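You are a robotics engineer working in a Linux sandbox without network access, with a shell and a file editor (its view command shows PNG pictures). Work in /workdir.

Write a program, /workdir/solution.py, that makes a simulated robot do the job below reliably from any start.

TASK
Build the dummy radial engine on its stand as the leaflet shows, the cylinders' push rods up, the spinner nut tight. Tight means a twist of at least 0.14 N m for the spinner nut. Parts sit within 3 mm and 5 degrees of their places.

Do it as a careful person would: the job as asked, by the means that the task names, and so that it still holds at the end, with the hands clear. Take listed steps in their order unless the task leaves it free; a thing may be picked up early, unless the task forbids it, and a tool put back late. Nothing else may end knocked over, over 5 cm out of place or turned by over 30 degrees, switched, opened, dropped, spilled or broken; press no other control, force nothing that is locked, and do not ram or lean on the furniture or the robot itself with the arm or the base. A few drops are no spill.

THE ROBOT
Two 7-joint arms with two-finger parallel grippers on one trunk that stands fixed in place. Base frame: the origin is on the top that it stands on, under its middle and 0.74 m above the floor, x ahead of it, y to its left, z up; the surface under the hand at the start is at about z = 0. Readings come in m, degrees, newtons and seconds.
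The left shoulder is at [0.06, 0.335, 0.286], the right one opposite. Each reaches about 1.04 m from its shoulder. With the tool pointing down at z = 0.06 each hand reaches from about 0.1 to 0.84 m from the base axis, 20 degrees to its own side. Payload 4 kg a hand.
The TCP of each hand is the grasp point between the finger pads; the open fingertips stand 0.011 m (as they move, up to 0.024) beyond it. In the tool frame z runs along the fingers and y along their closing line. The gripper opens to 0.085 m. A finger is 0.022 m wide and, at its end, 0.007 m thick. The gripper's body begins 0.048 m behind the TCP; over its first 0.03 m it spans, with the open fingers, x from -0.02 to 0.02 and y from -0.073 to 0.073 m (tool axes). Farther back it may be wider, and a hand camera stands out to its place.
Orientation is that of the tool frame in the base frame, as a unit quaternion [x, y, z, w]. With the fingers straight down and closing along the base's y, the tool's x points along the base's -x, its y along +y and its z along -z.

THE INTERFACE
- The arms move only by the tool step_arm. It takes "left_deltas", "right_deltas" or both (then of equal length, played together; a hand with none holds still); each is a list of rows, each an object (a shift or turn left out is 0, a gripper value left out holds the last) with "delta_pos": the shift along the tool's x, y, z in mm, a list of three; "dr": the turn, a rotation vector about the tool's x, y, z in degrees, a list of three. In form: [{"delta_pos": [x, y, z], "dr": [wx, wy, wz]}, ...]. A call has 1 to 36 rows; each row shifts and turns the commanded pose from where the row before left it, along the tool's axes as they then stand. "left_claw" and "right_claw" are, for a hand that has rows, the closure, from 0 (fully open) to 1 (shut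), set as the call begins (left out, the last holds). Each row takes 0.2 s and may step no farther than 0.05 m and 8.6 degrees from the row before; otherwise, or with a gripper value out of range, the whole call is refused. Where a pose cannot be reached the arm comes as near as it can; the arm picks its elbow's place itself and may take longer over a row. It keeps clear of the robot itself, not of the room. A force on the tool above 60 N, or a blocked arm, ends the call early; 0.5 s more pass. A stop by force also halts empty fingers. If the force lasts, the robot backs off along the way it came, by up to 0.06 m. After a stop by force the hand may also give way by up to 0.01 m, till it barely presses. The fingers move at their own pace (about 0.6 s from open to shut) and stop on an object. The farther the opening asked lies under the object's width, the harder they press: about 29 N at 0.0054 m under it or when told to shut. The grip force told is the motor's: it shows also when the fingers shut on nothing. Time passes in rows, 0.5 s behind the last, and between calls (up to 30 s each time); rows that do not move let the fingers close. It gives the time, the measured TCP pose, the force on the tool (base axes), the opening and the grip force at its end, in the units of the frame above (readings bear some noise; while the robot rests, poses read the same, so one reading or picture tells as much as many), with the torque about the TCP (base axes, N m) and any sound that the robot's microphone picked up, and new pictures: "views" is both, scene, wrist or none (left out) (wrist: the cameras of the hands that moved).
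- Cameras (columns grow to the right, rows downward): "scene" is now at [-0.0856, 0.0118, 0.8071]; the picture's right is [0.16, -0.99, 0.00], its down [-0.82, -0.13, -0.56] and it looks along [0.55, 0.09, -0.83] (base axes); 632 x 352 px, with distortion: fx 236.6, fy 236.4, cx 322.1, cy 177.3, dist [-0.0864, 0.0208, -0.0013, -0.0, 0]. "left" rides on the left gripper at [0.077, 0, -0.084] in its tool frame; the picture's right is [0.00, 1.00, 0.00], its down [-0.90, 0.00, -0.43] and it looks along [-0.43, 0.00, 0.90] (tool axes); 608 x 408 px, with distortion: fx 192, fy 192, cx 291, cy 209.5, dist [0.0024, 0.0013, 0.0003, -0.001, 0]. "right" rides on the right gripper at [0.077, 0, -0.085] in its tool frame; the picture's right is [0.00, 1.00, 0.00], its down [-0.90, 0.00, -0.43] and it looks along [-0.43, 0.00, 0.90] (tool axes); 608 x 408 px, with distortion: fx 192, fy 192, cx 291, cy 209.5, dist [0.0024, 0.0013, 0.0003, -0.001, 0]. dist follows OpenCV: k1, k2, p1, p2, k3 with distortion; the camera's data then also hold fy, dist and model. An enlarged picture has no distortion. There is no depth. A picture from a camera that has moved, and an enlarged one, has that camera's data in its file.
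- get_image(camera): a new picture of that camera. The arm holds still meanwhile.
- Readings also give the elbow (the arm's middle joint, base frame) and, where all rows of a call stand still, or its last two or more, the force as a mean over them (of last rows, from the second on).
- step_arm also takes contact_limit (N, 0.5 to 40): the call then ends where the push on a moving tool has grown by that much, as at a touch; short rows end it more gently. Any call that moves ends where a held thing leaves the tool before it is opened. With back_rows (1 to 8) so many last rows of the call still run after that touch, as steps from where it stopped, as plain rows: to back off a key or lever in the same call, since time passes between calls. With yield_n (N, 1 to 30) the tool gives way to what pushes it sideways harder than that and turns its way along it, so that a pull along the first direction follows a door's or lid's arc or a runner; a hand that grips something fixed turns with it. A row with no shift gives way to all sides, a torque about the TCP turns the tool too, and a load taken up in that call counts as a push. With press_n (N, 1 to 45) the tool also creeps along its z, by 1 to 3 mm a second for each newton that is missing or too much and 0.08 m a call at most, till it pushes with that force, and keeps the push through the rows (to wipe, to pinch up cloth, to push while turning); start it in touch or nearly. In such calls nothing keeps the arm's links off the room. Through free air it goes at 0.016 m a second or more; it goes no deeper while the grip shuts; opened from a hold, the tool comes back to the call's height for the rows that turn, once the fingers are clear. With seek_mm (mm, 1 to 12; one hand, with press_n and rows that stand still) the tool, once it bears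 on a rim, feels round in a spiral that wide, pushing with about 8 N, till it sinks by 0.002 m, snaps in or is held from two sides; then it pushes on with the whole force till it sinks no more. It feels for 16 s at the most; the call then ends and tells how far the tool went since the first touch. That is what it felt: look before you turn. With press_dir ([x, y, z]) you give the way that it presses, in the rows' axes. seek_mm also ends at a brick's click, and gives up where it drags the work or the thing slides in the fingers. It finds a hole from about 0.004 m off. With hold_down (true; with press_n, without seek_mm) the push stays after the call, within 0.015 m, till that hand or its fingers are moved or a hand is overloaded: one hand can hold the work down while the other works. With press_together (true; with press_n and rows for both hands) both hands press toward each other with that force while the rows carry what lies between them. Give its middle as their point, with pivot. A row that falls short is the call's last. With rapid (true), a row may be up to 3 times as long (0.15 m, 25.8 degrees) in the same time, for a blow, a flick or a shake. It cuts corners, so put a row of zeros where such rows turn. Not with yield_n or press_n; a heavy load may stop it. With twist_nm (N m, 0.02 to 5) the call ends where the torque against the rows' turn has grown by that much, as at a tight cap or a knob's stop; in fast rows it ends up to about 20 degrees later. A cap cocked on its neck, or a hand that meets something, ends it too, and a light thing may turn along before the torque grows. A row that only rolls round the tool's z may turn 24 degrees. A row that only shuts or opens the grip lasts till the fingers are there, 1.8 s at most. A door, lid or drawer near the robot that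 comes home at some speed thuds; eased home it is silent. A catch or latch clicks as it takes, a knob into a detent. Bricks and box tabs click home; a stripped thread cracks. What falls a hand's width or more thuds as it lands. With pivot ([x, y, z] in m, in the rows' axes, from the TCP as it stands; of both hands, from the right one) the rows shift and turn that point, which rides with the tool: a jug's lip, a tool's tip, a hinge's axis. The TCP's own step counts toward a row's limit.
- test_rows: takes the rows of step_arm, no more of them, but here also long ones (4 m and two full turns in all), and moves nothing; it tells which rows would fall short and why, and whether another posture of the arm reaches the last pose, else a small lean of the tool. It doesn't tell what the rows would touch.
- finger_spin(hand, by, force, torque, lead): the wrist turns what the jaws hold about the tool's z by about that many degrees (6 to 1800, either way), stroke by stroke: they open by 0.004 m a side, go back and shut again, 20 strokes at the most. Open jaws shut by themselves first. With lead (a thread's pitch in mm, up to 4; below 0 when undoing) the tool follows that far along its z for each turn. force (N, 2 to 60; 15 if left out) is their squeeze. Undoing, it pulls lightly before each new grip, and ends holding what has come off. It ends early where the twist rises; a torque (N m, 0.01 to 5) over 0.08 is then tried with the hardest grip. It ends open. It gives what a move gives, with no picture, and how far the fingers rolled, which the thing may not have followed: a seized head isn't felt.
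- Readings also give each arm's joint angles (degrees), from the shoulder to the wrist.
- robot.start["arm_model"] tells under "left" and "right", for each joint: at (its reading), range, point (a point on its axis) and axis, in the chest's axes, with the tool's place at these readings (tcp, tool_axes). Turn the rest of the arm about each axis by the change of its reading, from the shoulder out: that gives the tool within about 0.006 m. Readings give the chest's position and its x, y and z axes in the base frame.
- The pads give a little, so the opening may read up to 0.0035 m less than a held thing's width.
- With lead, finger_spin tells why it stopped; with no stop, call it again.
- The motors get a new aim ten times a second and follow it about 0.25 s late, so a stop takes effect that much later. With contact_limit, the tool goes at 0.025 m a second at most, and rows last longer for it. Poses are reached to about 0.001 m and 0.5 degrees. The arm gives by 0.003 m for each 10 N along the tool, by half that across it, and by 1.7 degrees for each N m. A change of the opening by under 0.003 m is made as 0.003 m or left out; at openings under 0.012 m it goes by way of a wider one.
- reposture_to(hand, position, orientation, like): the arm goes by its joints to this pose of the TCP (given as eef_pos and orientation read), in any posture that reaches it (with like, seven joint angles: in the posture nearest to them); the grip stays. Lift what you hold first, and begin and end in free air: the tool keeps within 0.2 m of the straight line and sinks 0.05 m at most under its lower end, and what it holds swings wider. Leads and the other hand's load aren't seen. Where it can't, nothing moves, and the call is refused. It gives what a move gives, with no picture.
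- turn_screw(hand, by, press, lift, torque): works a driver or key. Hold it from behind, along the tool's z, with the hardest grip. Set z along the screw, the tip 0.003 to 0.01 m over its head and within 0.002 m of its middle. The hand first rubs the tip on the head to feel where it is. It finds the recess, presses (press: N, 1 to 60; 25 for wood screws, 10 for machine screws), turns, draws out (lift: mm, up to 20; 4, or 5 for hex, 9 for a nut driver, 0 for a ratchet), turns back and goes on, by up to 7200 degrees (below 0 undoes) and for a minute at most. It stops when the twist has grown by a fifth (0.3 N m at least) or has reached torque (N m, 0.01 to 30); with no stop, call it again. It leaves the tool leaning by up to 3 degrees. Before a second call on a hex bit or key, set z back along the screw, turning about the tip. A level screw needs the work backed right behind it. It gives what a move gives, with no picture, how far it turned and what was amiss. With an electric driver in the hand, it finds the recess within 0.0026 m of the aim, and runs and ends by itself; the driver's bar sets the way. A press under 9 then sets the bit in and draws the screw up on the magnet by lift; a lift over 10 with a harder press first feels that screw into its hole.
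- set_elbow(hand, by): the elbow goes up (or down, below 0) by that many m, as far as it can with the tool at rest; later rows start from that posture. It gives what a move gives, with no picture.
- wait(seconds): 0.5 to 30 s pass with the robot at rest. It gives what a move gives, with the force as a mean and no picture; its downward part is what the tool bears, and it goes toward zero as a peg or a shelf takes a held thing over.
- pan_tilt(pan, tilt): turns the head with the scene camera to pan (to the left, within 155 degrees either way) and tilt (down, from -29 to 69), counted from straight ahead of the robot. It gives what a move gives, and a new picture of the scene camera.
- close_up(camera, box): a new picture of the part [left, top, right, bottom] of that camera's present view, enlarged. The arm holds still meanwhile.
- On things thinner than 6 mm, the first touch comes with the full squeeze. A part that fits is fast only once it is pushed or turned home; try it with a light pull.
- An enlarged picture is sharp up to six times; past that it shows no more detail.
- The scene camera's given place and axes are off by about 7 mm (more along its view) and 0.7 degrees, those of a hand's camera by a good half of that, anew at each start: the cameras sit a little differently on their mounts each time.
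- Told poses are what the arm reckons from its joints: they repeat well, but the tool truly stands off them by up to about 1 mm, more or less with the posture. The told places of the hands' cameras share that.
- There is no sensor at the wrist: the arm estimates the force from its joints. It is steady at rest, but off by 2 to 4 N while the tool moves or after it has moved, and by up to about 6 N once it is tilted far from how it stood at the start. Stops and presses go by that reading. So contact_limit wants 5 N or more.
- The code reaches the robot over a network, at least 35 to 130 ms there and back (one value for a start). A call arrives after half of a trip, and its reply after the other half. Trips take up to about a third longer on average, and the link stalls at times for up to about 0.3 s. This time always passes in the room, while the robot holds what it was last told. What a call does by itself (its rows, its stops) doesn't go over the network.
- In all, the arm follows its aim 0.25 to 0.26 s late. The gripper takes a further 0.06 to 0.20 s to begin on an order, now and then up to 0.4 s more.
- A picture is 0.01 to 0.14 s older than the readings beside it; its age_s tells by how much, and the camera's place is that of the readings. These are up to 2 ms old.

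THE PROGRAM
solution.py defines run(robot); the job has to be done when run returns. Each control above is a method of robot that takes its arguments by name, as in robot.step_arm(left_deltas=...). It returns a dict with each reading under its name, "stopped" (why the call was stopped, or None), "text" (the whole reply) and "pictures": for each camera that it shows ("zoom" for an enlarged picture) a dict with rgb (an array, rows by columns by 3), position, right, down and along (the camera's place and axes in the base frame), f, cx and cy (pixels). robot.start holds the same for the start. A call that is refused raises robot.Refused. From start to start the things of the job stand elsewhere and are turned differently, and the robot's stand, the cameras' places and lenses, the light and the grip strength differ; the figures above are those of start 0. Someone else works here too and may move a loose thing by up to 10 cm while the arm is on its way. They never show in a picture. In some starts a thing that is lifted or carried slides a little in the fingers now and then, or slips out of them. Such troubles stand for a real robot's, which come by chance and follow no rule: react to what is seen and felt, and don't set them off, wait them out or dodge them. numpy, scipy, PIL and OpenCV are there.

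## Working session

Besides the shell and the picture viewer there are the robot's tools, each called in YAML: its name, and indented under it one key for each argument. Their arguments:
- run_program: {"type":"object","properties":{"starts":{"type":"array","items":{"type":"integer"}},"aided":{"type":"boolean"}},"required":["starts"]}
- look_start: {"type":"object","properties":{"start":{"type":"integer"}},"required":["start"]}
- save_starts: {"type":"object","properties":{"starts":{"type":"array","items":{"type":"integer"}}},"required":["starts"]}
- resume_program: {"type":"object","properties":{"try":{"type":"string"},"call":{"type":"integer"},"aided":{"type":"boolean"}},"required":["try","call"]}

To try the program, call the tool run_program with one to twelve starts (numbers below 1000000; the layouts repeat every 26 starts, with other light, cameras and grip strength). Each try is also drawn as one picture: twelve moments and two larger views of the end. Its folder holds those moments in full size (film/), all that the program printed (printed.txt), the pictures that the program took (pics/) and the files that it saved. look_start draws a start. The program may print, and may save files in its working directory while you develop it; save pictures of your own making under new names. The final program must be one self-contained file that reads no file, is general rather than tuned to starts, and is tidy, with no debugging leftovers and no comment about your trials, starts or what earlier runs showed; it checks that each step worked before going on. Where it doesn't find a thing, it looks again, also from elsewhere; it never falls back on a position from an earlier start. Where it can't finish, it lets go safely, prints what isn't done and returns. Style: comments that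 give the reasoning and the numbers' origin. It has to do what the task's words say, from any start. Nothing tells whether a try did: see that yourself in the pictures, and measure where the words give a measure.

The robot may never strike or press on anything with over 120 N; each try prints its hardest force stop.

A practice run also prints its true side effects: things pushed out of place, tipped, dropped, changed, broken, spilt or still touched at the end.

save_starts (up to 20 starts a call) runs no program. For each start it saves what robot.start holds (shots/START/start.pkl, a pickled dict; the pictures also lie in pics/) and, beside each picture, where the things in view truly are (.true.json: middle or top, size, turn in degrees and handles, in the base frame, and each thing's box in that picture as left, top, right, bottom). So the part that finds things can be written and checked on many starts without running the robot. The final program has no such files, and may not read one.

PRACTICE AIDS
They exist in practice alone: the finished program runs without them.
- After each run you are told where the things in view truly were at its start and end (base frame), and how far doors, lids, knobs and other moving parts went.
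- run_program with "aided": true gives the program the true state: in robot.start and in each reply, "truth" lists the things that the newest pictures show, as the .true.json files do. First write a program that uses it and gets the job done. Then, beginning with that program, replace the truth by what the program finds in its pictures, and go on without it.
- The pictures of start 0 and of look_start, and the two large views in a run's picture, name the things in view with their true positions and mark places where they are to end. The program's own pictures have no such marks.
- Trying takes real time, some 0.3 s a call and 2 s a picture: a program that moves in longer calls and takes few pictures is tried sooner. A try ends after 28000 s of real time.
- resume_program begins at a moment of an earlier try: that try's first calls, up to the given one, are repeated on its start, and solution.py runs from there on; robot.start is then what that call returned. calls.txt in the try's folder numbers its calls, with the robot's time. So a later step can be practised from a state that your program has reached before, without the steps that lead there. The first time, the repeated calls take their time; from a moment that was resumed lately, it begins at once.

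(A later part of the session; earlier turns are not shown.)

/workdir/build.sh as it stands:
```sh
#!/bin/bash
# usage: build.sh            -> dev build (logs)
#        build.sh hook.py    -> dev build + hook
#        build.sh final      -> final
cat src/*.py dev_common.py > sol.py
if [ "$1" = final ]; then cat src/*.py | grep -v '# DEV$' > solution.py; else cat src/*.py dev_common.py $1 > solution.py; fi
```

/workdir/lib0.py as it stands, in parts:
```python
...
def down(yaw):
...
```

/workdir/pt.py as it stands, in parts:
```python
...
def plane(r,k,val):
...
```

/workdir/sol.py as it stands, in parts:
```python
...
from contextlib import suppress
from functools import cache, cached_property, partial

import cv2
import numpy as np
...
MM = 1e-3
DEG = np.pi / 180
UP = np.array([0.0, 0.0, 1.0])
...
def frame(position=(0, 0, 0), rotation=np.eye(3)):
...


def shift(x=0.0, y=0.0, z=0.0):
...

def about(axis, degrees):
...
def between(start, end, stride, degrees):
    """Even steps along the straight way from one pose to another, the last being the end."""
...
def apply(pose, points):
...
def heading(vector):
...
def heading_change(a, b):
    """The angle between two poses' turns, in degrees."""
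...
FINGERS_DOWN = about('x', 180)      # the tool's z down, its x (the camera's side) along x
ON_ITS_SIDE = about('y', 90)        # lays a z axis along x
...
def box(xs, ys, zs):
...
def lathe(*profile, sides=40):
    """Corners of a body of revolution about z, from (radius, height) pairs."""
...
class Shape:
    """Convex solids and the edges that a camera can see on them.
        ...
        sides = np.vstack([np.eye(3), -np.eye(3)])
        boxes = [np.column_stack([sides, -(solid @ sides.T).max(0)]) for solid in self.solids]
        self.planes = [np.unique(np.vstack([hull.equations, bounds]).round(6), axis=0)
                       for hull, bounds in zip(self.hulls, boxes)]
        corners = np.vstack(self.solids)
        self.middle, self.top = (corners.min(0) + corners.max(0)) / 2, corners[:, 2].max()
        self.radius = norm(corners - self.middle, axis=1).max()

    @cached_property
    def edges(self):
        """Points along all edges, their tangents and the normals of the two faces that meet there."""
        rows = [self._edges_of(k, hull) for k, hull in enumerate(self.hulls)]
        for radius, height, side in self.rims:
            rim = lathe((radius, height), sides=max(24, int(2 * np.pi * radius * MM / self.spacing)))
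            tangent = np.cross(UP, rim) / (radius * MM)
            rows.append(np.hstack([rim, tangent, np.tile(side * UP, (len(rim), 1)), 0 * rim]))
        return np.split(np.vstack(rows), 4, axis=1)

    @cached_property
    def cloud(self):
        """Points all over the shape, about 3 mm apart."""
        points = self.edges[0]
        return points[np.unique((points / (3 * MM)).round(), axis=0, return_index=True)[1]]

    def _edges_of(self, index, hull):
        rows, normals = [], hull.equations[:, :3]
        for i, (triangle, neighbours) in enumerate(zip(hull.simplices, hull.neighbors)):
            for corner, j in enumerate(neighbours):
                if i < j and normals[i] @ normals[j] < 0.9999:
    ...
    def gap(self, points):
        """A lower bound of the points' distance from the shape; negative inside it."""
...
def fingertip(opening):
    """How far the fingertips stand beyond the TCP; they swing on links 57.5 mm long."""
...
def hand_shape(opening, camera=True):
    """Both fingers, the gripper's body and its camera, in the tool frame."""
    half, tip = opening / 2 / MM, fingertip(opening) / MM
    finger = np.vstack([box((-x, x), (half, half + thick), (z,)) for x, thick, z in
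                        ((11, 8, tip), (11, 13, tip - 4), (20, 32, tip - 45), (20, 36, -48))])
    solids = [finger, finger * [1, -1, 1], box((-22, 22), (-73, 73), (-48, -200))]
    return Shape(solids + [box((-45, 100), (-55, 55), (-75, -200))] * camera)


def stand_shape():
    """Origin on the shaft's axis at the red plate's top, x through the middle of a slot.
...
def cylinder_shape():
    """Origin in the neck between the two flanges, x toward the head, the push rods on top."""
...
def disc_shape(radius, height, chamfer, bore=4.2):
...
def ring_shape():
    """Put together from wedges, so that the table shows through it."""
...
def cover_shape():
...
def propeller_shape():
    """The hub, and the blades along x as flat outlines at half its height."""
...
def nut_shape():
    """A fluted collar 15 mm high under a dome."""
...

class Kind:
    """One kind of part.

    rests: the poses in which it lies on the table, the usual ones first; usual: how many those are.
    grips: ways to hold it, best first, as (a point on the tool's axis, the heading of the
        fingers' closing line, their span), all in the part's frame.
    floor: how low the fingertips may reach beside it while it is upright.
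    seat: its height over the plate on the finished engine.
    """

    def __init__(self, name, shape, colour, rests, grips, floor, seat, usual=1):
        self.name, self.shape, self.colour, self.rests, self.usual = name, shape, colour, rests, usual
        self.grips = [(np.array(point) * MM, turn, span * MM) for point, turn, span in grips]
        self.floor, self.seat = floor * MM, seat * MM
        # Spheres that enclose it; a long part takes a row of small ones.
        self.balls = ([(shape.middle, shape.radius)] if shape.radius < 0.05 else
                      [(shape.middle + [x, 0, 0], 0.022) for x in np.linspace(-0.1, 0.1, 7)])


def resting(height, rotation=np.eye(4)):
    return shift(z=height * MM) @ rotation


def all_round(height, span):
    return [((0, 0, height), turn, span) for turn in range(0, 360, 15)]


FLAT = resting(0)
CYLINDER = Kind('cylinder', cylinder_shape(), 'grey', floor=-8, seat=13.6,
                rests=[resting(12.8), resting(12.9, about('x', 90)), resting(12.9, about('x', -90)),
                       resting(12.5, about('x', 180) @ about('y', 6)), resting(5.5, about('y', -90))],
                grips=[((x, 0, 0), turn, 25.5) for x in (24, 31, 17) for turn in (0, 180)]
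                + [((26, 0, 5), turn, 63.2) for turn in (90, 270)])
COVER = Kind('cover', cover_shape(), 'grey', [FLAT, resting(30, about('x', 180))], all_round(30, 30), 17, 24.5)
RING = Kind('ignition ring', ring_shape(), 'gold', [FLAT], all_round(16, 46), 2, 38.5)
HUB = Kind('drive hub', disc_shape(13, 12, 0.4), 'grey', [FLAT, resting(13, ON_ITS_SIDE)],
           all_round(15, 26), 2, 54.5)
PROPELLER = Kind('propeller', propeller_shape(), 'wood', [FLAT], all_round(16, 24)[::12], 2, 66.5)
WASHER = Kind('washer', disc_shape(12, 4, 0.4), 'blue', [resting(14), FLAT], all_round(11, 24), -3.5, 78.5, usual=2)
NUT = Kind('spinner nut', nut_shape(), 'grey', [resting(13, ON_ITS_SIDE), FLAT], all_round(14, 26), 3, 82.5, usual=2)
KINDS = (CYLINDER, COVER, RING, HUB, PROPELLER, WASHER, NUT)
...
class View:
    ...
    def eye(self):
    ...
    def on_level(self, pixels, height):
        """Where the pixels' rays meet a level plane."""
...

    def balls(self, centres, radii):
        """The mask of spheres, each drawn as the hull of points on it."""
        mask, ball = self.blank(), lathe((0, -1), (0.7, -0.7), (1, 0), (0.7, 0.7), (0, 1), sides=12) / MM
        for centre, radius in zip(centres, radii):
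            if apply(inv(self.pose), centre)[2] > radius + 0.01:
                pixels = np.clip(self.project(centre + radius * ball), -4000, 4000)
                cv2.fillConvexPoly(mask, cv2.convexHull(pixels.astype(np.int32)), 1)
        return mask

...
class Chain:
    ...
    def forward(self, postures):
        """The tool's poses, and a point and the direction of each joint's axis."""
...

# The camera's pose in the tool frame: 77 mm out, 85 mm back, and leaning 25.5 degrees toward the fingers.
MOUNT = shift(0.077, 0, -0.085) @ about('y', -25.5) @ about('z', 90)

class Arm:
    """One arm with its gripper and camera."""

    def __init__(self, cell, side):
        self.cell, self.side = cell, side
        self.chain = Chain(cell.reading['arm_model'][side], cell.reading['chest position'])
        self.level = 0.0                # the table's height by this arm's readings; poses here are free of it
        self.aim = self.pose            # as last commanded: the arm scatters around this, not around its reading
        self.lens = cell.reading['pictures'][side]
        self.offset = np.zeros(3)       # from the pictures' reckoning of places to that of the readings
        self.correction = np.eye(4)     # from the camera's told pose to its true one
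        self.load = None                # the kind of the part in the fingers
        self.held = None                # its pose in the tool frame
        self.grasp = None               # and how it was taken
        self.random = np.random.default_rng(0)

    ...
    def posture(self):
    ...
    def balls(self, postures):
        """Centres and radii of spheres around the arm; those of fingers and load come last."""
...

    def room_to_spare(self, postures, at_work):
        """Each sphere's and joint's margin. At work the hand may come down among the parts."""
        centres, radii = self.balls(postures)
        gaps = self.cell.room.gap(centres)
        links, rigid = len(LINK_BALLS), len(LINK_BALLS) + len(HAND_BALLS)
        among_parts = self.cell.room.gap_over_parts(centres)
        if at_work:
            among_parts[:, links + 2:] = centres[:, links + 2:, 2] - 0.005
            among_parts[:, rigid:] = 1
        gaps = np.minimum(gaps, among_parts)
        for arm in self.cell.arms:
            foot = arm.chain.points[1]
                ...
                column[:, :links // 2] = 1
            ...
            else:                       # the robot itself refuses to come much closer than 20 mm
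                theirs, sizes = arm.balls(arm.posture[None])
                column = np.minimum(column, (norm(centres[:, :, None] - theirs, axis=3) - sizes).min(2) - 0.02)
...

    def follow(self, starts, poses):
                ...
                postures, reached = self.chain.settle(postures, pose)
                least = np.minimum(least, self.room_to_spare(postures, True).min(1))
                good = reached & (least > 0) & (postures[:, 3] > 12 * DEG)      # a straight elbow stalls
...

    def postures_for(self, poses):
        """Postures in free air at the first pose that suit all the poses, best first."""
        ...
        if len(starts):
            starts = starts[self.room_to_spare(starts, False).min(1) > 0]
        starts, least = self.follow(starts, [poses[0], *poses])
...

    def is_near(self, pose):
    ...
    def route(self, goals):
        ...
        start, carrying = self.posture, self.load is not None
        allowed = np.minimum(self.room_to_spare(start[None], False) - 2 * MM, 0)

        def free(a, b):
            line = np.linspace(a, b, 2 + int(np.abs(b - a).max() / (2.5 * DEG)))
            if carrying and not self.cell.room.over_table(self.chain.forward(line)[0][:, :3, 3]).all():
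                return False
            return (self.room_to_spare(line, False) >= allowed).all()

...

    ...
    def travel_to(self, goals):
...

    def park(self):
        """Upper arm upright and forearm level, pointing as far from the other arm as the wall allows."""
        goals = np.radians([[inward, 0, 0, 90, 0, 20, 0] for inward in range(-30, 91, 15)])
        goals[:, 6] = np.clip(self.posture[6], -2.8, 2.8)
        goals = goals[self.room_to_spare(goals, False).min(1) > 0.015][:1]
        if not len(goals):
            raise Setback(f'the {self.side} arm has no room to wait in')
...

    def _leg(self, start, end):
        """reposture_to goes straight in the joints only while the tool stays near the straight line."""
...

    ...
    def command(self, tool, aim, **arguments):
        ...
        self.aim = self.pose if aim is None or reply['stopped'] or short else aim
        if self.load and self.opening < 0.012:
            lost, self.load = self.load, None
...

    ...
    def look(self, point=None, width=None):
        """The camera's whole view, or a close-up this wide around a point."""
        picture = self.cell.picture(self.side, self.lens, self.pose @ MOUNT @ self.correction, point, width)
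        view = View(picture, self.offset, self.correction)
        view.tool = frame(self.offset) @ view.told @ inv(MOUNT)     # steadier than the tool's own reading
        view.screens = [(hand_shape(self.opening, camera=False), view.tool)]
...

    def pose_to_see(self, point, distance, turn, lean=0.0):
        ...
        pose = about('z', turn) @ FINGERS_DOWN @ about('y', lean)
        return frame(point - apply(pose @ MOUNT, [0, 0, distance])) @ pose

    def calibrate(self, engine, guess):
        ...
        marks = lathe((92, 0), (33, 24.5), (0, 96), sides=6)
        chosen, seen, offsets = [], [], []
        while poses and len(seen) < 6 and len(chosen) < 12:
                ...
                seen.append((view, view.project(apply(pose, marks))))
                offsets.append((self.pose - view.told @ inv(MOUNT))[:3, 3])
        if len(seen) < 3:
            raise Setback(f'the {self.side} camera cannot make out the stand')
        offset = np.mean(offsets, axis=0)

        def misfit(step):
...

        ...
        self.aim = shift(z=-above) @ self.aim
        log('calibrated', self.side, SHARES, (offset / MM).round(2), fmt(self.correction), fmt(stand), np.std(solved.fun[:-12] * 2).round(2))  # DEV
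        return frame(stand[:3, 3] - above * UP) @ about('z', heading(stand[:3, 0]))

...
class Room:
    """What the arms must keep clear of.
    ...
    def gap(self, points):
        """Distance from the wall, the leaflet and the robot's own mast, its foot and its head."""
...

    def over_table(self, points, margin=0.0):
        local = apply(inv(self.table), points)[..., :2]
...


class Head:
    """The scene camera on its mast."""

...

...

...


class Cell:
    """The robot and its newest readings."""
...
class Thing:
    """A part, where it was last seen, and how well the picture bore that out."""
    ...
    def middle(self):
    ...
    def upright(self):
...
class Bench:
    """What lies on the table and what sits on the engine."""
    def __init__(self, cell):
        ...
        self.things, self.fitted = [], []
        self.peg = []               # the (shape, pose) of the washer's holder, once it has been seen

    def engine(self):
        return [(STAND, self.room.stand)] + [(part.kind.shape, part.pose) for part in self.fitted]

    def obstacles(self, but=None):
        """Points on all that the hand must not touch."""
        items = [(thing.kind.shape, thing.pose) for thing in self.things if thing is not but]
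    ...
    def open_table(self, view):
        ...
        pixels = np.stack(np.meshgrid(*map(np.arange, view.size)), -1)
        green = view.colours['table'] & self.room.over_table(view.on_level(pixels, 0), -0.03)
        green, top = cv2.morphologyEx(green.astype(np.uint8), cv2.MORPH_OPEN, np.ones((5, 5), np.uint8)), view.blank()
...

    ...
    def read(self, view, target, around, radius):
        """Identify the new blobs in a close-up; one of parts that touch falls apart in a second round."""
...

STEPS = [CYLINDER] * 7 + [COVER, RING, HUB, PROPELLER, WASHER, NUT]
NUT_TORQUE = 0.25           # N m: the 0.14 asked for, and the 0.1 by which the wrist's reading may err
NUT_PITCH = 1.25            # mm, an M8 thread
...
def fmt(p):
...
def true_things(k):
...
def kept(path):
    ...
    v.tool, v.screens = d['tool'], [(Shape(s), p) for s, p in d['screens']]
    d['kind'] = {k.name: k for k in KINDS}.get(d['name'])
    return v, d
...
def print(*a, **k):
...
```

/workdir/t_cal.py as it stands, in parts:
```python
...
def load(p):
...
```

View /workdir/tmp/m.png

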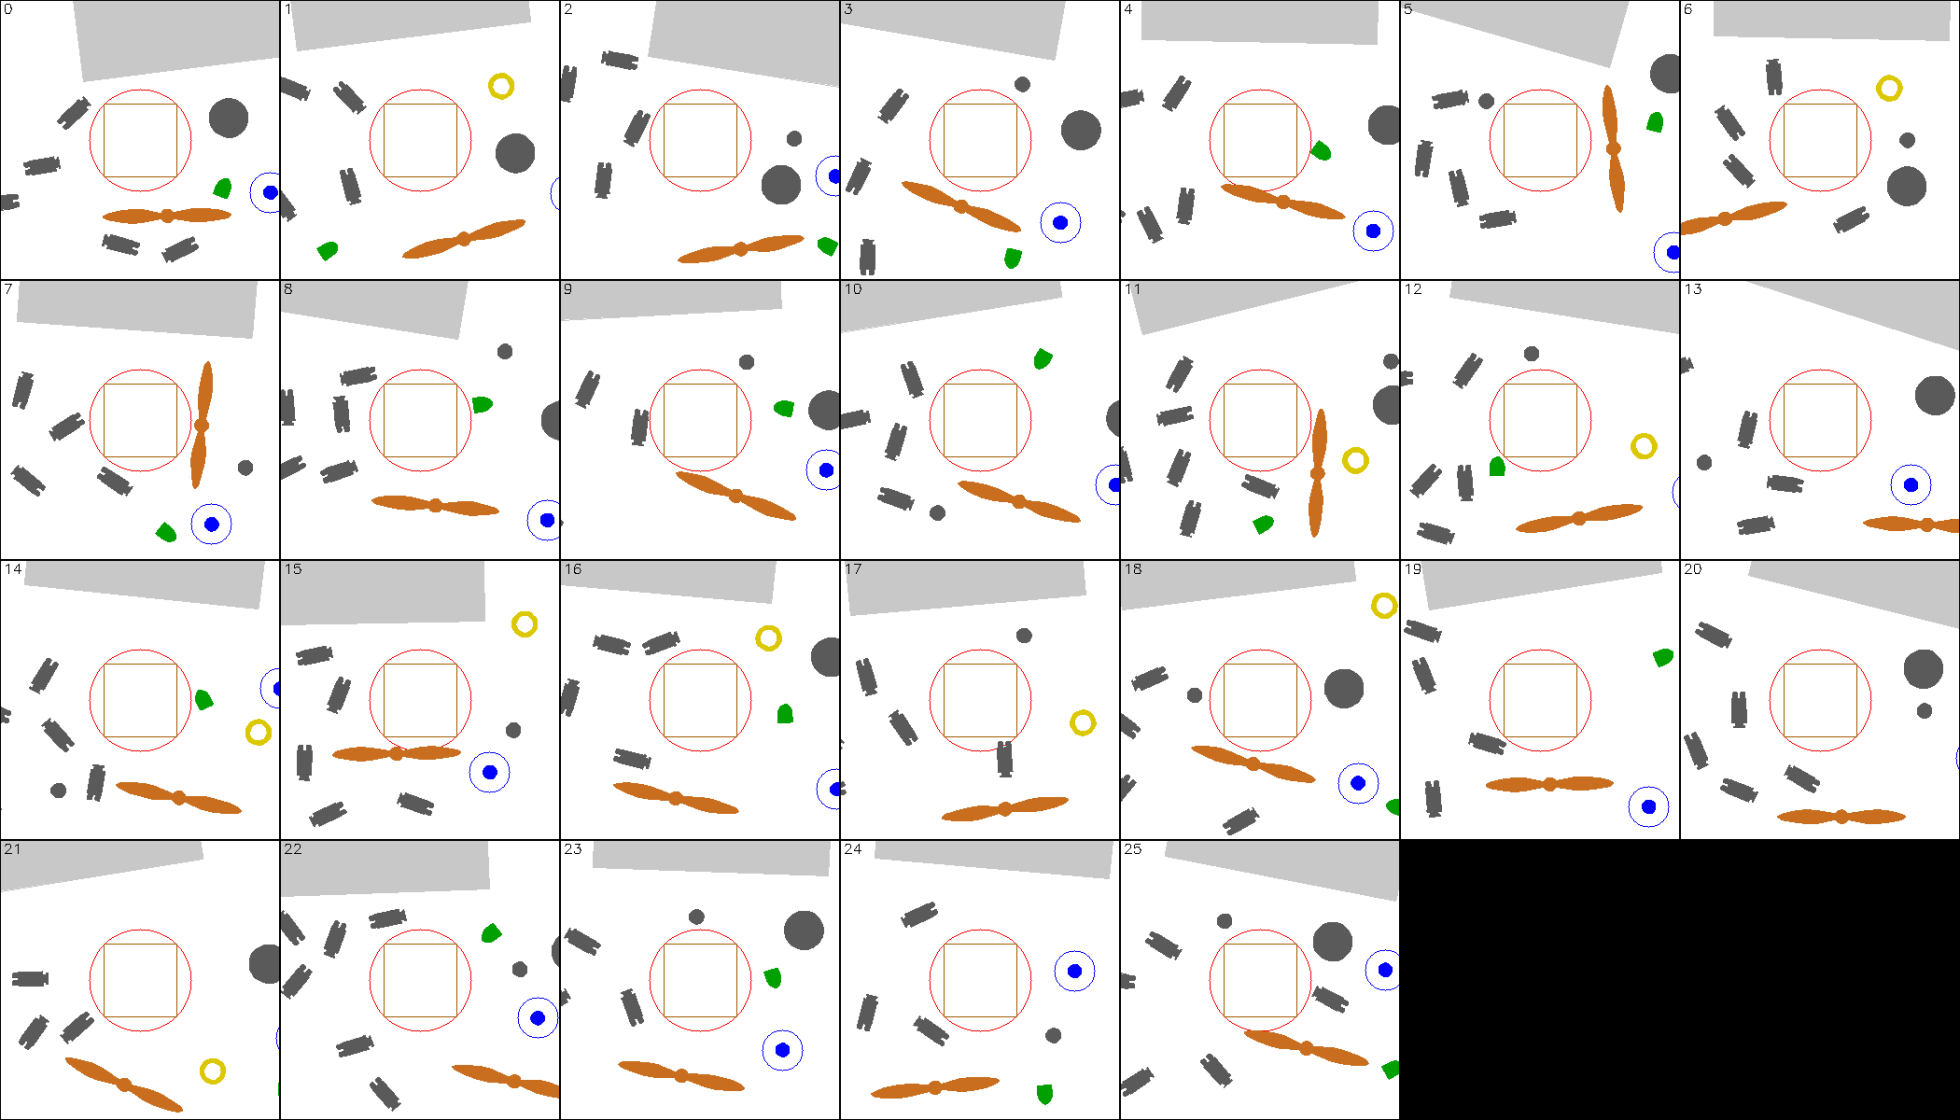

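```bash
cd /workdir && python - <<'E'
def sub(path, pairs):
    s=open(path).read()
    for a,b in pairs:
        assert s.count(a)==1,(path,a,s.count(a))
        s=s.replace(a,b)
    open(path,'w').write(s)
open('edit.py','w').write('''def sub(path, *pairs):
    s=open('/workdir/src/'+path).read()
    for a,b in zip(pairs[::2],pairs[1::2]):
        if isinstance(a,tuple):
            assert s.count(a[0])==1,(path,a[0],s.count(a[0]))
            i=s.index(a[0]); j=s.index(a[1],i) if a[1] else len(s); s=s[:i]+b+s[j:]
        else:
            assert s.count(a)==1,(path,a,s.count(a))
            s=s.replace(a,b)
    open('/workdir/src/'+path,'w').write(s)
''')
E
python - <<'E'
from edit import sub
sub('b_shapes.py',
("    finger = np.vstack([box((-x, x), (half, half + thick)","    return Shape(solids + [box((-45"),
'''    finger = np.vstack([box((-x, x), (half, y), (z,)) for x, y, z in
                        ((11, half + 8, tip), (11, half + 13, tip - 4), (20, half + 32, tip - 45),
                         (20, 69, -75), (20, 69, -95))])
    solids = [finger, finger * [1, -1, 1], box((-22, 22), (-45, 45), (-48, -200))]
''',
("class Kind:",None),
'''class Kind:
    """One kind of part.

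    rests: the turns in which it can lie, the usual ones first; usual: how many those are.
    grips: ways to hold it for fitting, best first, as (a point on the tool's axis, the fingers'
        closing line, their span), all in the part's frame; spare_grips: ways only to move it.
    floor: how low the fingertips may reach beside it while it is upright.
    seat: its height over the plate on the finished engine.
    """

    def __init__(self, name, shape, colour, floor, seat, rests, grips, spare_grips=(), usual=1):
        self.name, self.shape, self.colour, self.usual = name, shape, colour, usual
        self.floor, self.seat, self.grips, self.spare_grips = floor * MM, seat * MM, grips, list(spare_grips)
        self.rests = [frame(rest[:3, 3]) @ self.lying(rest) for rest in rests]
        # Spheres that enclose it; a long part takes a row of small ones.
        self.balls = ([(shape.middle, shape.radius)] if shape.radius < 0.05 else
                      [(shape.middle + [x, 0, 0], 0.022) for x in np.linspace(-0.1, 0.1, 7)])

    def lying(self, turn, place=(0, 0)):
        """The pose in which it is turned so and touches the table, with its middle over a place."""
        pose = frame(rotation=turn[:3, :3])
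        lowest = apply(pose, np.vstack(self.shape.solids))[:, 2].min()
        return frame(np.r_[place[:2] - apply(pose, self.shape.middle)[:2], -lowest]) @ pose


def grip(point, line, span):
    return np.array(point) * MM, np.array(line), span * MM


def all_round(height, span):
    return [grip((0, 0, height), about('z', turn)[:3, 1], span) for turn in range(0, 360, 15)]


UPRIGHT, PEG_HEIGHT = np.eye(4), 14 * MM
CYLINDER = Kind('cylinder', cylinder_shape(), 'grey', -8, 13.6,
                [UPRIGHT, about('x', 90), about('x', -90), about('x', 180) @ about('y', 6), about('y', -90)],
                [grip((x, 0, 0), (0, 1, 0), 25.5) for x in (24, 31, 17)],
                [grip((x, 0, 0), (0, -1, 0), 25.5) for x in (24, 31, 17, 10, 40)]
                + [grip((x, 0, 0), (0, 1, 0), 25.5) for x in (10, 40)]
                + [grip((26, 0, 5), (way, 0, 0), 63.2) for way in (1, -1)])
COVER = Kind('cover', cover_shape(), 'grey', 17, 24.5, [UPRIGHT, about('x', 180)], all_round(30, 30))
RING = Kind('ignition ring', ring_shape(), 'gold', 2, 38.5, [UPRIGHT], all_round(16, 46))
HUB = Kind('drive hub', disc_shape(13, 12, 0.4), 'grey', 2, 54.5, [UPRIGHT, ON_ITS_SIDE], all_round(15, 26))
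PROPELLER = Kind('propeller', propeller_shape(), 'wood', 2, 66.5, [UPRIGHT], all_round(16, 24)[::12],
                 [grip((side * x, 0, 10), (0, way, 0), span) for x, span in ((55, 23), (75, 22), (90, 19))
                  for side in (1, -1) for way in (1, -1)])
WASHER = Kind('washer', disc_shape(12, 4, 0.4), 'blue', -3.5, 78.5, [shift(z=PEG_HEIGHT), UPRIGHT],
              all_round(11, 24), usual=2)
NUT = Kind('spinner nut', nut_shape(), 'grey', 3, 82.5, [ON_ITS_SIDE, about('y', 99), UPRIGHT], all_round(14, 26),
           [grip((0, 0, 16.5), (0, 0, way), 33) for way in (1, -1)], usual=3)
STEPS = [CYLINDER] * 7 + [COVER, RING, HUB, PROPELLER, WASHER, NUT]

STAND = stand_shape()
PLATE_HEIGHT, PLATE_RADIUS = 43 * MM, 92 * MM
WALL_TOP, SHAFT_TOP = 24.5 * MM, 96 * MM

FOOT = Shape([box((-66, 66), (-66, 66), (-43, -31))])       # the board under the plate
PEG = Shape([lathe((36, 0), (36, 5)), lathe((9, 5), (9, 14), (4, 22))])        # the washer's holder

# The leaflet is an A3 board that leans back on a prop; its origin is the middle of its lower edge and it faces +y.
LEAFLET = Shape([np.array([[x, y, z] for x in (-210, 210) for y, z in section]) * MM for section in
                 (((0, 0), (-151, 267), (-5, 0)), ((0, 0), (-103, 182), (-193, 0)))], spacing=10 * MM)
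''')
sub('d_arm.py',
("# The camera's pose in the tool frame","class Arm:"),
'''# The camera leans 25.5 degrees toward the fingers, and its rows run along their closing line.
CAMERA_TURN = about('y', -25.5) @ about('z', 90)


''',
"        self.offset = np.zeros(3)       # from the pictures' reckoning of places to that of the readings\n",
"        self.mount = frame(apply(inv(self.pose), self.lens['position'])) @ CAMERA_TURN     # as told, in the tool frame\n"
"        self.offset = np.zeros(3)       # from the pictures' reckoning of places to that of the readings\n",
("    def room_to_spare","        centres, radii"),
'''    @cached_property
    def parked(self):
        """Upper arm upright and forearm level, pointing as far from the other arm as the wall allows."""
        postures = np.radians([[inward, 0, 0, 90, 0, 20, 0] for inward in range(-30, 91, 15)])
        centres, radii = self.balls(postures)
        return postures[np.argmax(np.minimum((self.cell.room.gap(centres) - radii).min(1), 0.02))]

    def room_to_spare(self, postures, at_work=False, now=False):
        """Each sphere's and joint's margin, with the other arm parked or as it is now.

        At work the hand may come down among the parts.
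        """
''',
"theirs, sizes = arm.balls(arm.posture[None])","theirs, sizes = arm.balls((arm.posture if now else arm.parked)[None])",
"self.room_to_spare(postures, True)","self.room_to_spare(postures, at_work=True)",
"self.room_to_spare(starts, False)","self.room_to_spare(starts)",
"self.room_to_spare(start[None], False)","self.room_to_spare(start[None], now=True)",
"self.room_to_spare(line, False)","self.room_to_spare(line, now=True)",
("    def park(self):","    def _leg"),
'''    def park(self):
        goal = np.r_[self.parked[:6], np.clip(self.posture[6], -2.8, 2.8)]
        if np.abs(goal - self.posture).max() > 10 * DEG:
            self.travel_to([goal])

''',
"        if self.load and self.opening < 0.012:","        if self.load and (self.opening < 0.012 or 'left the tool' in str(reply['stopped'])):",
"self.pose @ MOUNT @ self.correction","self.pose @ self.mount @ self.correction",
"view.told @ inv(MOUNT)     # steadier","view.told @ inv(self.mount)     # steadier",
"apply(pose @ MOUNT, [0, 0, distance])","apply(pose @ self.mount, [0, 0, distance])",
"chosen, seen, offsets = [], [], []","chosen, seen, readings = [], [], []",
"                offsets.append((self.pose - view.told @ inv(MOUNT))[:3, 3])\n","                readings.append(self.pose)\n",
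"        offset = np.mean(offsets, axis=0)\n",
'''        # The told places of camera and tool differ by the mount, which turns with the hand, and by a level offset.
        slopes = np.vstack([np.hstack([tool[:3, :3], -np.eye(3, 2)]) for tool in readings])
        gaps = np.concatenate([(view.told - tool)[:3, 3] for (view, _), tool in zip(seen, readings)])
        mount, offset = np.split(np.r_[np.linalg.lstsq(slopes, gaps)[0], 0], 2)
        self.mount = frame(mount) @ CAMERA_TURN
''',
"(offset / MM).round(2), fmt(self.correction)","(offset / MM).round(2), (mount / MM).round(2), fmt(self.correction)",
)
E
cat > src/g_plan.py <<'E'

# ---------------------------------------------------------------- choosing how to hold a part

class Grasp:
    """The tool's pose on a part, with the closing line level and the fingers leaning about it.

    For righting, the part is turned a quarter about the closing line before it is set down; the
    fingers then lean the other way. rest is the turn in which it is set down.
    """

    def __init__(self, thing, grip, lean, righting):
        point, line, self.span = grip
        kind, pose, line = thing.kind, thing.pose, thing.pose[:3, :3] @ line
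        facing = about('z', heading(line) - 90)
        local = inv(pose) @ frame(apply(pose, point)) @ facing @ FINGERS_DOWN @ about('y', lean)
        rolls = [facing @ about('y', roll) @ inv(facing) @ pose for roll in ([90, -90] if righting else [0])]
        rest = max(rolls, key=lambda turned: turned[2, 2] - (turned @ local)[2, 2] / 2)
        self.rights = rest[2, 2] > 0.95
        self.rest = kind.lying(about('z', heading(rest[:3, 0])) if self.rights else rest)
        depth, self.leans = np.inf, []
        for end in [pose, self.rest][:1 + righting]:
            # The fingertips' corners, 11 mm aside, stay 1.8 mm over the table, or less for the thin washer.
            tool, floor = end @ local, min(1.8 * MM, kind.shape.top / 6)
            if end[2, 2] > 0.95:
                floor = max(floor, end[2, 3] + kind.floor)
            depth = min(depth, (tool[2, 3] - 11 * MM * abs(tool[2, 0]) - floor) / max(-tool[2, 2], 0.1))
            self.leans.append(np.degrees(np.arctan2(tool[2, 0], -tool[2, 2])))
        self.tool = local @ shift(z=depth - fingertip(self.span))
        covered = not thing.upright or point[2] - depth / np.cos(lean * DEG) < kind.shape.top - 2.5 * MM
        useful = not righting or rest[2, 2] > pose[2, 2] + 0.7
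        self.possible = covered and useful and abs(line[2]) < 0.17 and np.abs(self.leans).max() < 62


@cache
def hand_at(opening):
    return hand_shape(opening)


def clearance(tool, opening, points):
    """The least distance between the hand and some points, up to 20 mm."""
    local = apply(inv(tool), points)
    local = local[(np.abs(local - [0.027, 0, -0.088]) < [0.093, 0.1, 0.132]).all(1)]      # near the hand's bounds
    return hand_at(opening).gap(local).min(initial=0.02) if len(local) else 0.02


def stays_clear(way, opening, points):
    return all(clearance(pose, opening, points) > 0 for a, b in zip(way, way[1:]) for pose in between(a, b, 0.015, 15))


CARRY_HEIGHT = 0.19         # a part's height when it arrives over the engine: clear of the shaft
NUT_START = 150             # degrees that the nut is turned under a light push, so that its thread catches


class Plan:
    """Which arm takes which thing, how, and whether only to fetch it to a better place.

    play: how much wider than the part the fingers open; way: the tool's poses for picking it up;
    goal: the part's pose at the end and the tool's way there and back.
    """

    def __init__(self, cost, arm, thing, grasp, play, fetch, points):
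        self.cost, self.arm, self.thing, self.grasp, self.play = cost, arm, thing, grasp, play
        self.fetch, self.points = fetch, points
        self.way = self.goal = None


class Planner:
    """The arm nearer to the stand builds. Parts that it cannot take as it needs them are first
    fetched, by either arm, to a free spot."""

    def __init__(self, bench):
        self.bench, self.room, self.arms = bench, bench.room, bench.cell.arms
        self.builder = min(self.arms, key=lambda arm: self.room.from_stand(arm.chain.points[1]))
        self.unrest = 0             # shuffles the costs, so that what failed is not tried again and again
        self.random = np.random.default_rng(0)

    # ---- where to

    def seats(self, kind):
        """The poses that the next part of a kind may take."""
        stand = self.room.stand
        if kind is CYLINDER:
            slots = [stand @ about('z', k * 360 / 7) @ shift(32.5 * MM, 0, kind.seat) for k in range(7)]
            return [slot for slot in slots if all(norm(slot - part.pose) > 0.1 for part in self.bench.fitted)]
        # The leaflet shows the propeller square to the stand's middle line.
        turns = (90, 270) if kind is PROPELLER else range(0, 360, 30)
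        return [stand @ about('z', turn) @ shift(z=kind.seat) for turn in turns]

    def way_to_seat(self, plan):
        kind, grasp = plan.thing.kind, plan.grasp
        picked = plan.thing.pose @ grasp.tool
        for seat in sorted(self.seats(kind), key=lambda seat: heading_change(picked, seat @ grasp.tool)):
            home = seat @ grasp.tool
            end = home @ about('z', NUT_START + 20) if kind is NUT else home
            way = [shift(z=CARRY_HEIGHT - seat[2, 3]) @ home, home, end, end @ shift(z=-0.07)]
            if (clearance(shift(z=4 * MM) @ home, grasp.span + 8 * MM, plan.points) > 0
                    and len(self.builder.postures_for(way))):
                return seat, way
        return None

    def free_spots(self, thing, points):
        """Bare places in the builder's easy reach; best are those near a thing and far from the table's edge."""
        room = self.room
        spots = np.mgrid[-0.3:0.8:0.03, -0.9:0.9:0.03, 0:1].reshape(3, -1).T
        reach, to_stand = norm((spots - self.builder.chain.points[1])[:, :2], axis=1), room.from_stand(spots)
        spots = spots[(reach > 0.33) & (reach < 0.62) & (to_stand > 0.18) & (to_stand < 0.45)
                      & (room.inside_table(spots) > 0.06) & (room.gap(spots + 0.1 * UP) > 0.11)]
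        taken = np.vstack([points, *(outline for _, outline in self.bench.strangers)])
        spare = KDTree(taken[:, :2]).query(spots[:, :2])[0] - min(thing.kind.shape.radius, 0.05)
        cost = (norm(spots - thing.middle, axis=1) - 5 * np.minimum(spare, 0.05)
                - 2 * np.minimum(room.inside_table(spots), 0.2))
        return spots[spare > 0.025][np.argsort(cost[spare > 0.025])]

    def way_to_spot(self, plan):
        """A part that is not upright yet is laid so that it can be righted from there."""
        kind, grasp, points = plan.thing.kind, plan.grasp, plan.points
        spots, looks_ahead = self.free_spots(plan.thing, points), 0
        for some in spots[:6], spots[6::8]:
            for place, turn in product(some, (0, 45, -45, 90, -90, 135, -135, 180)):
                pose = kind.lying(about('z', turn) @ grasp.rest, place)
                tool, centres = pose @ grasp.tool, [(apply(pose, centre), radius) for centre, radius in kind.balls]
                way = [shift(z=0.1) @ tool, tool, tool @ shift(z=-0.07)]
                if (all(norm(points - centre, axis=1).min() > radius + 0.015 and self.room.inside_table(centre) > 0.03
                        for centre, radius in centres)
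                        and clearance(tool, grasp.span + 12 * MM, points) > 8 * MM and len(plan.arm.postures_for(way))):
                    if grasp.rights or self.best(self.options(Thing(kind, pose, 2), points, only_righting=True)):
                        return pose, way
                    if (looks_ahead := looks_ahead + 1) > 24:
                        return None
        return None

    # ---- where from

    def way_to_pick(self, plan):
        """In along the fingers from as near as the air is free, and out straight up.

        From under the plate's rim the part is first drawn outward, just clear of the table.
        """
        thing, grasp = plan.thing, plan.grasp
        tool, half = thing.pose @ grasp.tool, grasp.span / 2 / MM + 13
        low = np.vstack([apply(thing.pose, thing.kind.shape.cloud),
                         apply(tool, box((-11, 11), (-half, half), (fingertip(grasp.span) / MM,)))])
        innermost = low[self.room.from_stand(low).argmin()]
        outward, radius = (innermost - self.room.stand[:3, 3]) * [1, 1, 0], self.room.from_stand(innermost)
        under = PLATE_RADIUS + 8 * MM - radius
        out = [tool]
        if under > 0 and innermost[2] < PLATE_HEIGHT:
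            out += [shift(z=3 * MM) @ tool, frame(3 * MM * UP + 1.3 * under * outward / radius) @ tool]
        for height in 0.08, 0.14:
            way = [tool @ shift(z=-height), *out, shift(z=height) @ out[-1]]
            if (len(plan.arm.postures_for(way)) and stays_clear(way[:2], grasp.span + plan.play, plan.points)
                    and stays_clear(way[1:], grasp.span, plan.points)):
                return way
        return None

    def options(self, thing, points, only_righting=False):
        """Plans, still without their ways, for all grasps that keep the hand off the neighbours."""
        kind, near = thing.kind, points[norm(points - thing.middle, axis=1) < 0.3]
        rightings = [False] if thing.upright else [True] if only_righting else [True, False]
        for (rank, grip), lean, righting in product(enumerate(kind.grips + kind.spare_grips),
                                                    (0, 15, -15, 30, -30, 45, -45, 60), rightings):
            grasp = Grasp(thing, grip, lean, righting)
            if not grasp.possible:
                continue
            tool = thing.pose @ grasp.tool
            room, play = max((min(clearance(tool, grasp.span + play, near), 6 * MM) + play / 4, play)
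                             for play in (16 * MM, 8 * MM))
            if room < play / 4 + 1 * MM:
                continue
            # Costs are in degrees of lean. Upright fingers are best and a low camera is worst;
            # then come room for the fingers, the kind's first grip, and a hand that is there already.
            cost = max(max(lean, -1.5 * lean) for lean in grasp.leans) + 6 * (10 - room / MM)
            cost += (norm(grip[0] - kind.grips[0][0]) + abs(grip[2] - kind.grips[0][2])) / MM / 2
            cost += 30 * max(0.0, 1.8 - thing.merit) + 120 * (not thing.upright and not righting)
            direct = kind is self.bench.due and thing.upright and rank < len(kind.grips) and not (kind is NUT and lean)
            for arm in self.arms:
                there = any(arm.is_near(tool @ shift(z=-height)) for height in (0.08, 0.14))
                extra = 25 * (arm is not self.builder) + heading_change(arm.pose, tool) / 30
                extra += -12 - self.unrest if there else self.unrest * self.random.random()
                for fetch in (True, False) if direct and arm is self.builder else (True,):
                    yield Plan(cost + extra + 60 * fetch, arm, thing, grasp, play, fetch, points)

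    def best(self, plans):
        """The cheapest of some plans that the arms can carry out; None if there is none."""
        for plan in sorted(plans, key=lambda plan: plan.cost):
            plan.way = self.way_to_pick(plan)
            plan.goal = plan.way and (self.way_to_spot(plan) if plan.fetch else self.way_to_seat(plan))
            if plan.goal:
                return plan
        return None

    def plan(self, things):
        return self.best(plan for thing in things for plan in self.options(thing, self.bench.obstacles(but=thing)))

    def clear_rim(self):
        """A plan for a part that hugs the plate, where the growing engine would shut it in."""
        return self.plan([thing for thing in self.bench.things if self.room.from_stand(thing.middle) < 0.135])
E
python - <<'E'
from edit import sub
sub('a_head.py',"from functools import cache, cached_property, partial\n","from functools import cache, cached_property, partial\nfrom itertools import product\n")
sub('e_cell.py',("    def over_table","class Head"),'''    def inside_table(self, points):
        """The level distance from the table's nearest edge; negative beyond it."""
        local = apply(inv(self.table), points)[..., :2]
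        return np.minimum(local - self.bounds[0], self.bounds[1] - local).min(-1)

    def from_stand(self, points):
        return norm(points[..., :2] - self.stand[:2, 3], axis=-1)


''')
sub('d_arm.py',"not self.cell.room.over_table(self.chain.forward(line)[0][:, :3, 3]).all()","self.cell.room.inside_table(self.chain.forward(line)[0][:, :3, 3]).min() < 0")
sub('f_survey.py',"self.room.over_table(view.on_level(pixels, 0), -0.03)","(self.room.inside_table(view.on_level(pixels, 0)) > -0.03)",
"        self.peg = []               # the (shape, pose) of the washer's holder, once it has been seen\n",
'''        self.peg = []               # the (shape, pose) of the washer's holder, once it has been seen
        self.strangers = []         # the (place, outline) of blobs that no part explains

    @property
    def due(self):
        return STEPS[len(self.fitted)]
''')
sub('h_job.py',"STEPS = [CYLINDER] * 7 + [COVER, RING, HUB, PROPELLER, WASHER, NUT]\n","")
E
sed -i 's/KINDS))$/list(dict.fromkeys(STEPS))))/; s/for k in KINDS}/for k in STEPS}/' dev_common.py
cat > t_plan.py <<'E'
import pickle, time, sys
from sol import *
import sol; sol.log=lambda *a:None
ST=pickle.load(open('/workdir/tmp/stands.pkl','rb'))
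def setup(k):
    class R:
        Refused=ValueError
        start=pickle.load(open(f'/workdir/shots/{k}/start.pkl','rb'))
    cell=Cell(R); p,table,bounds=ST[k]
    things,lf=true_things(k)
    cell.room=Room(frame(p-[.002,0,0])@about('z',round(heading(table[:3,1])/5)*5),frame(np.r_[lf['centre'][:2],0])@about('z',lf['yaw']+180)@shift(y=.0965),table,bounds)
    for arm in cell.arms:
        def tt(goals,arm=arm):
            goals=np.array(goals)
            cell.reading[arm.side+'_joint angles']=np.degrees(goals[0]); T=arm.chain.forward(goals[:1])[0][0]
            cell.reading[arm.side+'_eef_pos']=T[:3,3]; cell.reading[arm.side+'_orientation']=Rotation.from_matrix(T[:3,:3]).as_quat(); arm.aim=T
        arm.travel_to=tt; arm.park(); cell.reading[arm.side+'_gripper_width']=.04
    b=Bench(cell); b.things=things
    for t in things:
        t.merit=2
        if t.kind is WASHER: b.peg=[(PEG,frame(t.pose[:3,3]*[1,1,0]))]
    return cell,b,Planner(b)
if __name__=='__main__':
  for k in map(int,sys.argv[1:]):
    cell,b,pl=setup(k); out=[]; t0=time.time(); tm=0
    for n in range(40):
        if len(b.fitted)==13: break
        kind=b.due
        t=time.time(); p=pl.clear_rim() or pl.plan([x for x in b.things if x.kind is kind]); tm=max(tm,time.time()-t)
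        if p is None:
            bad=[x for x in b.things if x.kind is kind]
            out.append(f'NONE:{kind.name}{[x.middle.round(2).tolist()[:2] for x in bad]}'); b.things.remove(bad[0]); b.fitted.append(Thing(kind,pl.seats(kind)[0])); continue
        g=p.grasp; kind=p.thing.kind
        if p.fetch or abs(g.leans[0])>1 or p.play<.01: out.append(f"{kind.name[:4]}{'' if p.arm is pl.builder else '(H)'}{g.leans[0]:+.0f}{'F'*p.fetch}{'' if g.rights else 'L'}{'!'*(p.play<.01)}{'d'*(len(p.way)>3)}")
        if not p.fetch:
            b.things.remove(p.thing); b.fitted.append(Thing(kind,p.goal[0]))
            if kind is PROPELLER: cell.room.posts.append((0.118, 0.125))
        else: p.thing.pose=p.goal[0]
    print(k,' '.join(out),f'[{time.time()-t0:.0f}s max {tm:.0f}]',flush=True)
E
./build.sh; (OMP_NUM_THREADS=1 python t_plan.py $(seq 0 12) > tmp/p1.txt 2>&1 &  OMP_NUM_THREADS=1 python t_plan.py $(seq 13 25) > tmp/p2.txt 2>&1; wait); cat tmp/p1.txt tmp/p2.txt
```

```text
0 cyli+0F driv+15 prop+30 spin+0FL spin-30F [6s max 1]
1 cyli+15 cyli+30F cove+15 driv+15 wash+30 spin-30F [8s max 1]
2 cyli+15Fd cyli+0F igni+15 spin-30F [6s max 1]
3 driv+0F prop+0F cyli-15 cyli-30 cove+15 igni+30 wash+15 spin-30F [11s max 3]
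4 prop+15Fd cyli+15 cyli-15 cove+15 igni-30 driv+30 wash+30 NONE:spinner nut[[0.29, 0.18]] [14s max 2]
5 driv+0F prop+15F cyli-15 igni+15 wash+45 spin-30F [9s max 2]
6 cyli+15 cyli+15F cove+15 wash+45 spin+15FL spin-30F [9s max 2]
7 cyli+0F prop+15Fd cove+15 igni+45 driv+15 wash+15 spin+0FL spin-30F [11s max 2]
8 spin(H)-30Fd cyli+15 cyli+15! cove+15 igni+30 wash+30 [9s max 2]
9 driv+0F cyli+15Fd cove+15 igni+30 prop(H)+0Fd wash+45 spin+30FL spin-30F [11s max 2]
10 cyli+15 cyli+15F cove+15 igni+30 wash+30 spin+0FL spin(H)-30F [11s max 2]
11 cyli+15Fd cyli+15 cove+15 igni+15 prop+15d wash+45 spin+0FL spin-30F [10s max 2]
12 driv+0F cyli+15 cyli-15 cyli-15 cyli-45 cyli+30F cove+15 spin+45FLd spin-45F [34s max 4]
13 cyli+0F cyli+0F cyli(H)+0F cyli+30F cyli+45F igni+30 driv+15 spin+15FL spin-30F [16s max 3]
14 spin(H)+30FLd cyli-15 cyli-15 cove+30 igni+15 wash+15 spin-30F [8s max 1]
15 prop+0Fd cyli+0! cyli+30F cove+15 driv+15 spin+60F [7s max 1]
16 cyli+15F cyli+15 cyli+30F driv-30 wash+30 spin(H)-15FL spin-30F [10s max 2]
17 cyli+0! cyli+15 cyli-30 cyli+0F cyli+30F spin+60F [10s max 2]
18 driv+0F prop+0F cyli+15 cyli-15 cyli+15F wash+15 spin-30F [7s max 1]
19 cyli+30Fd cyli-15 cyli-30 cyli-45 cyli+0F cyli+30F cyli(H)+0F cove+15 igni+15 spin+0FL spin-30F [20s max 3]
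20 cyli+15 cyli-15 cyli-45 cyli(H)+0F cyli(H)+0F igni+15 spin+0FL spin-30F [12s max 3]
21 cyli-30 cyli+0F cove+15 driv+45 wash+30 spin-30F [11s max 2]
22 cyli+0F cove+15 igni+30 driv+15 prop+15 wash+30 spin+0FL spin-30F [9s max 2]
23 driv+0F cyli+0F spin+0FL igni+30 wash+15 spin+0FL spin-30F [10s max 1]
24 cyli+0F cyli-15 cyli-30 cove+15 igni+30 driv+15 spin-30F [8s max 1]
25 driv+0F cyli+15 cyli+30F igni+30 wash+15 spin+30FL spin-30F [7s max 1]
```

```bash
cd /workdir && cat > tmp/t2.py <<'E'
import sys; sys.path.insert(0,'.')
from t_plan import *
for k,kind in [(4,NUT)]:
    cell,b,pl=setup(k)
    th=[t for t in b.things if t.kind is kind][0]
    S=cell.room.stand
    print(k,kind.name,'rel',apply(inv(S),th.middle).round(3),'r',norm((th.middle-S[:3,3])[:2]).round(3),'yaw',round(heading((inv(S)@th.pose)[:3,2])))
    b.things=[th]; pts=b.obstacles(but=th)
    for rank,g in enumerate(kind.grips+kind.spare_grips):
        r=[(lean,round(clearance(th.pose@G.tool,G.span+.008,pts)/MM,1)) for lean in (0,15,-15,30,-30,45,-45,60) if (G:=Grasp(th,g,lean,False)).possible]
        if r: print(rank,r)
    for p in sorted(pl.options(th,pts),key=lambda p:p.cost): print(p.arm.side,np.round(p.grasp.leans),p.grasp.span,pl.way_to_pick(p) is not None)
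E
python tmp/t2.py
```

```text
4 spinner nut rel [-0.021 -0.11  -0.03 ] r 0.112 yaw -126
0 [(0, np.float64(-10.8)), (15, np.float64(-13.9)), (-15, np.float64(-3.2)), (30, np.float64(-11.1)), (-30, np.float64(3.5)), (45, np.float64(-15.0)), (-45, np.float64(2.8)), (60, np.float64(-29.2))]
12 [(0, np.float64(-10.8)), (15, np.float64(-3.2)), (-15, np.float64(-13.9)), (30, np.float64(3.5)), (-30, np.float64(-17.7)), (45, np.float64(9.5)), (-45, np.float64(-31.0)), (60, np.float64(13.7))]
24 [(0, np.float64(-8.5)), (15, np.float64(-11.5)), (-15, np.float64(-5.7)), (30, np.float64(-13.4)), (-30, np.float64(-2.4)), (45, np.float64(-10.2)), (-45, np.float64(-11.2)), (60, np.float64(-5.2))]
25 [(0, np.float64(-8.5)), (15, np.float64(-5.7)), (-15, np.float64(-11.5)), (30, np.float64(-2.4)), (-30, np.float64(-13.4)), (45, np.float64(0.1)), (-45, np.float64(-10.2)), (60, np.float64(-15.2))]
left [ 60. -30.] 0.026000000000000002 False
left [-30.  60.] 0.026000000000000002 False
left [ 45. -45.] 0.026000000000000002 False
left [-45.  45.] 0.026000000000000002 False
right [ 60. -30.] 0.026000000000000002 False
right [-30.  60.] 0.026000000000000002 False
right [ 45. -45.] 0.026000000000000002 False
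left [ 30. -60.] 0.026000000000000002 False
right [-45.  45.] 0.026000000000000002 False
right [ 30. -60.] 0.026000000000000002 False
left [45.] 0.026000000000000002 False
left [30.] 0.026000000000000002 False
left [-30.] 0.026000000000000002 False
left [60.] 0.026000000000000002 False
right [45.] 0.026000000000000002 False
right [30.] 0.026000000000000002 False
right [-30.] 0.026000000000000002 False
left [-45.] 0.026000000000000002 False
right [60.] 0.026000000000000002 False
right [-45.] 0.026000000000000002 False
```

```bash
cd /workdir && python - <<'E'
from edit import sub
sub('b_shapes.py',
"UPRIGHT, PEG_HEIGHT =",'''def aslant(shape):
    """Grips between the two outermost corners along lines in the y-z plane."""
    corners = np.vstack(shape.solids)
    lines = [about('x', turn)[:3, 1] for turn in range(0, 360, 20) if turn % 180]
    return [((corners[(corners @ line).argmax()] + corners[(corners @ line).argmin()]) / 2, line, np.ptp(corners @ line))
            for line in lines]


UPRIGHT, PEG_HEIGHT =''',
"           [grip((0, 0, 16.5), (0, 0, way), 33) for way in (1, -1)], usual=3)","           aslant(nut_shape()), usual=3)")
sub('g_plan.py',
"        useful = not righting or rest[2, 2] > pose[2, 2] + 0.7\n",
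"        stable = any(rest[2, :3] @ other[2, :3] > 0.97 for other in kind.rests)\n        useful = not righting or stable and rest[2, 2] > pose[2, 2] + 0.7\n")
E
./build.sh; OMP_NUM_THREADS=1 python t_plan.py 4 8 12 14 23
```

```text
4 prop+15Fd spin(H)+30FLd cyli+15 cyli-15 cove+15 igni-30 driv+30 wash+30 spin-30F [12s max 2]
8 spin(H)-30Fd cyli+15 cyli+15! cove+15 igni+30 wash+30 [8s max 1]
12 driv+0F spin+0FLd cyli+15 cyli-15 cyli-15 cyli-45 cyli+30F cove+15 spin-30F [9s max 1]
14 spin+30FLd cyli-15 cyli-15 cove+30 igni+15 wash+15 spin-30F [6s max 1]
23 driv+0F cyli+0F spin+0FL igni+30 wash+15 spin+0FL spin-30F [12s max 3]
```

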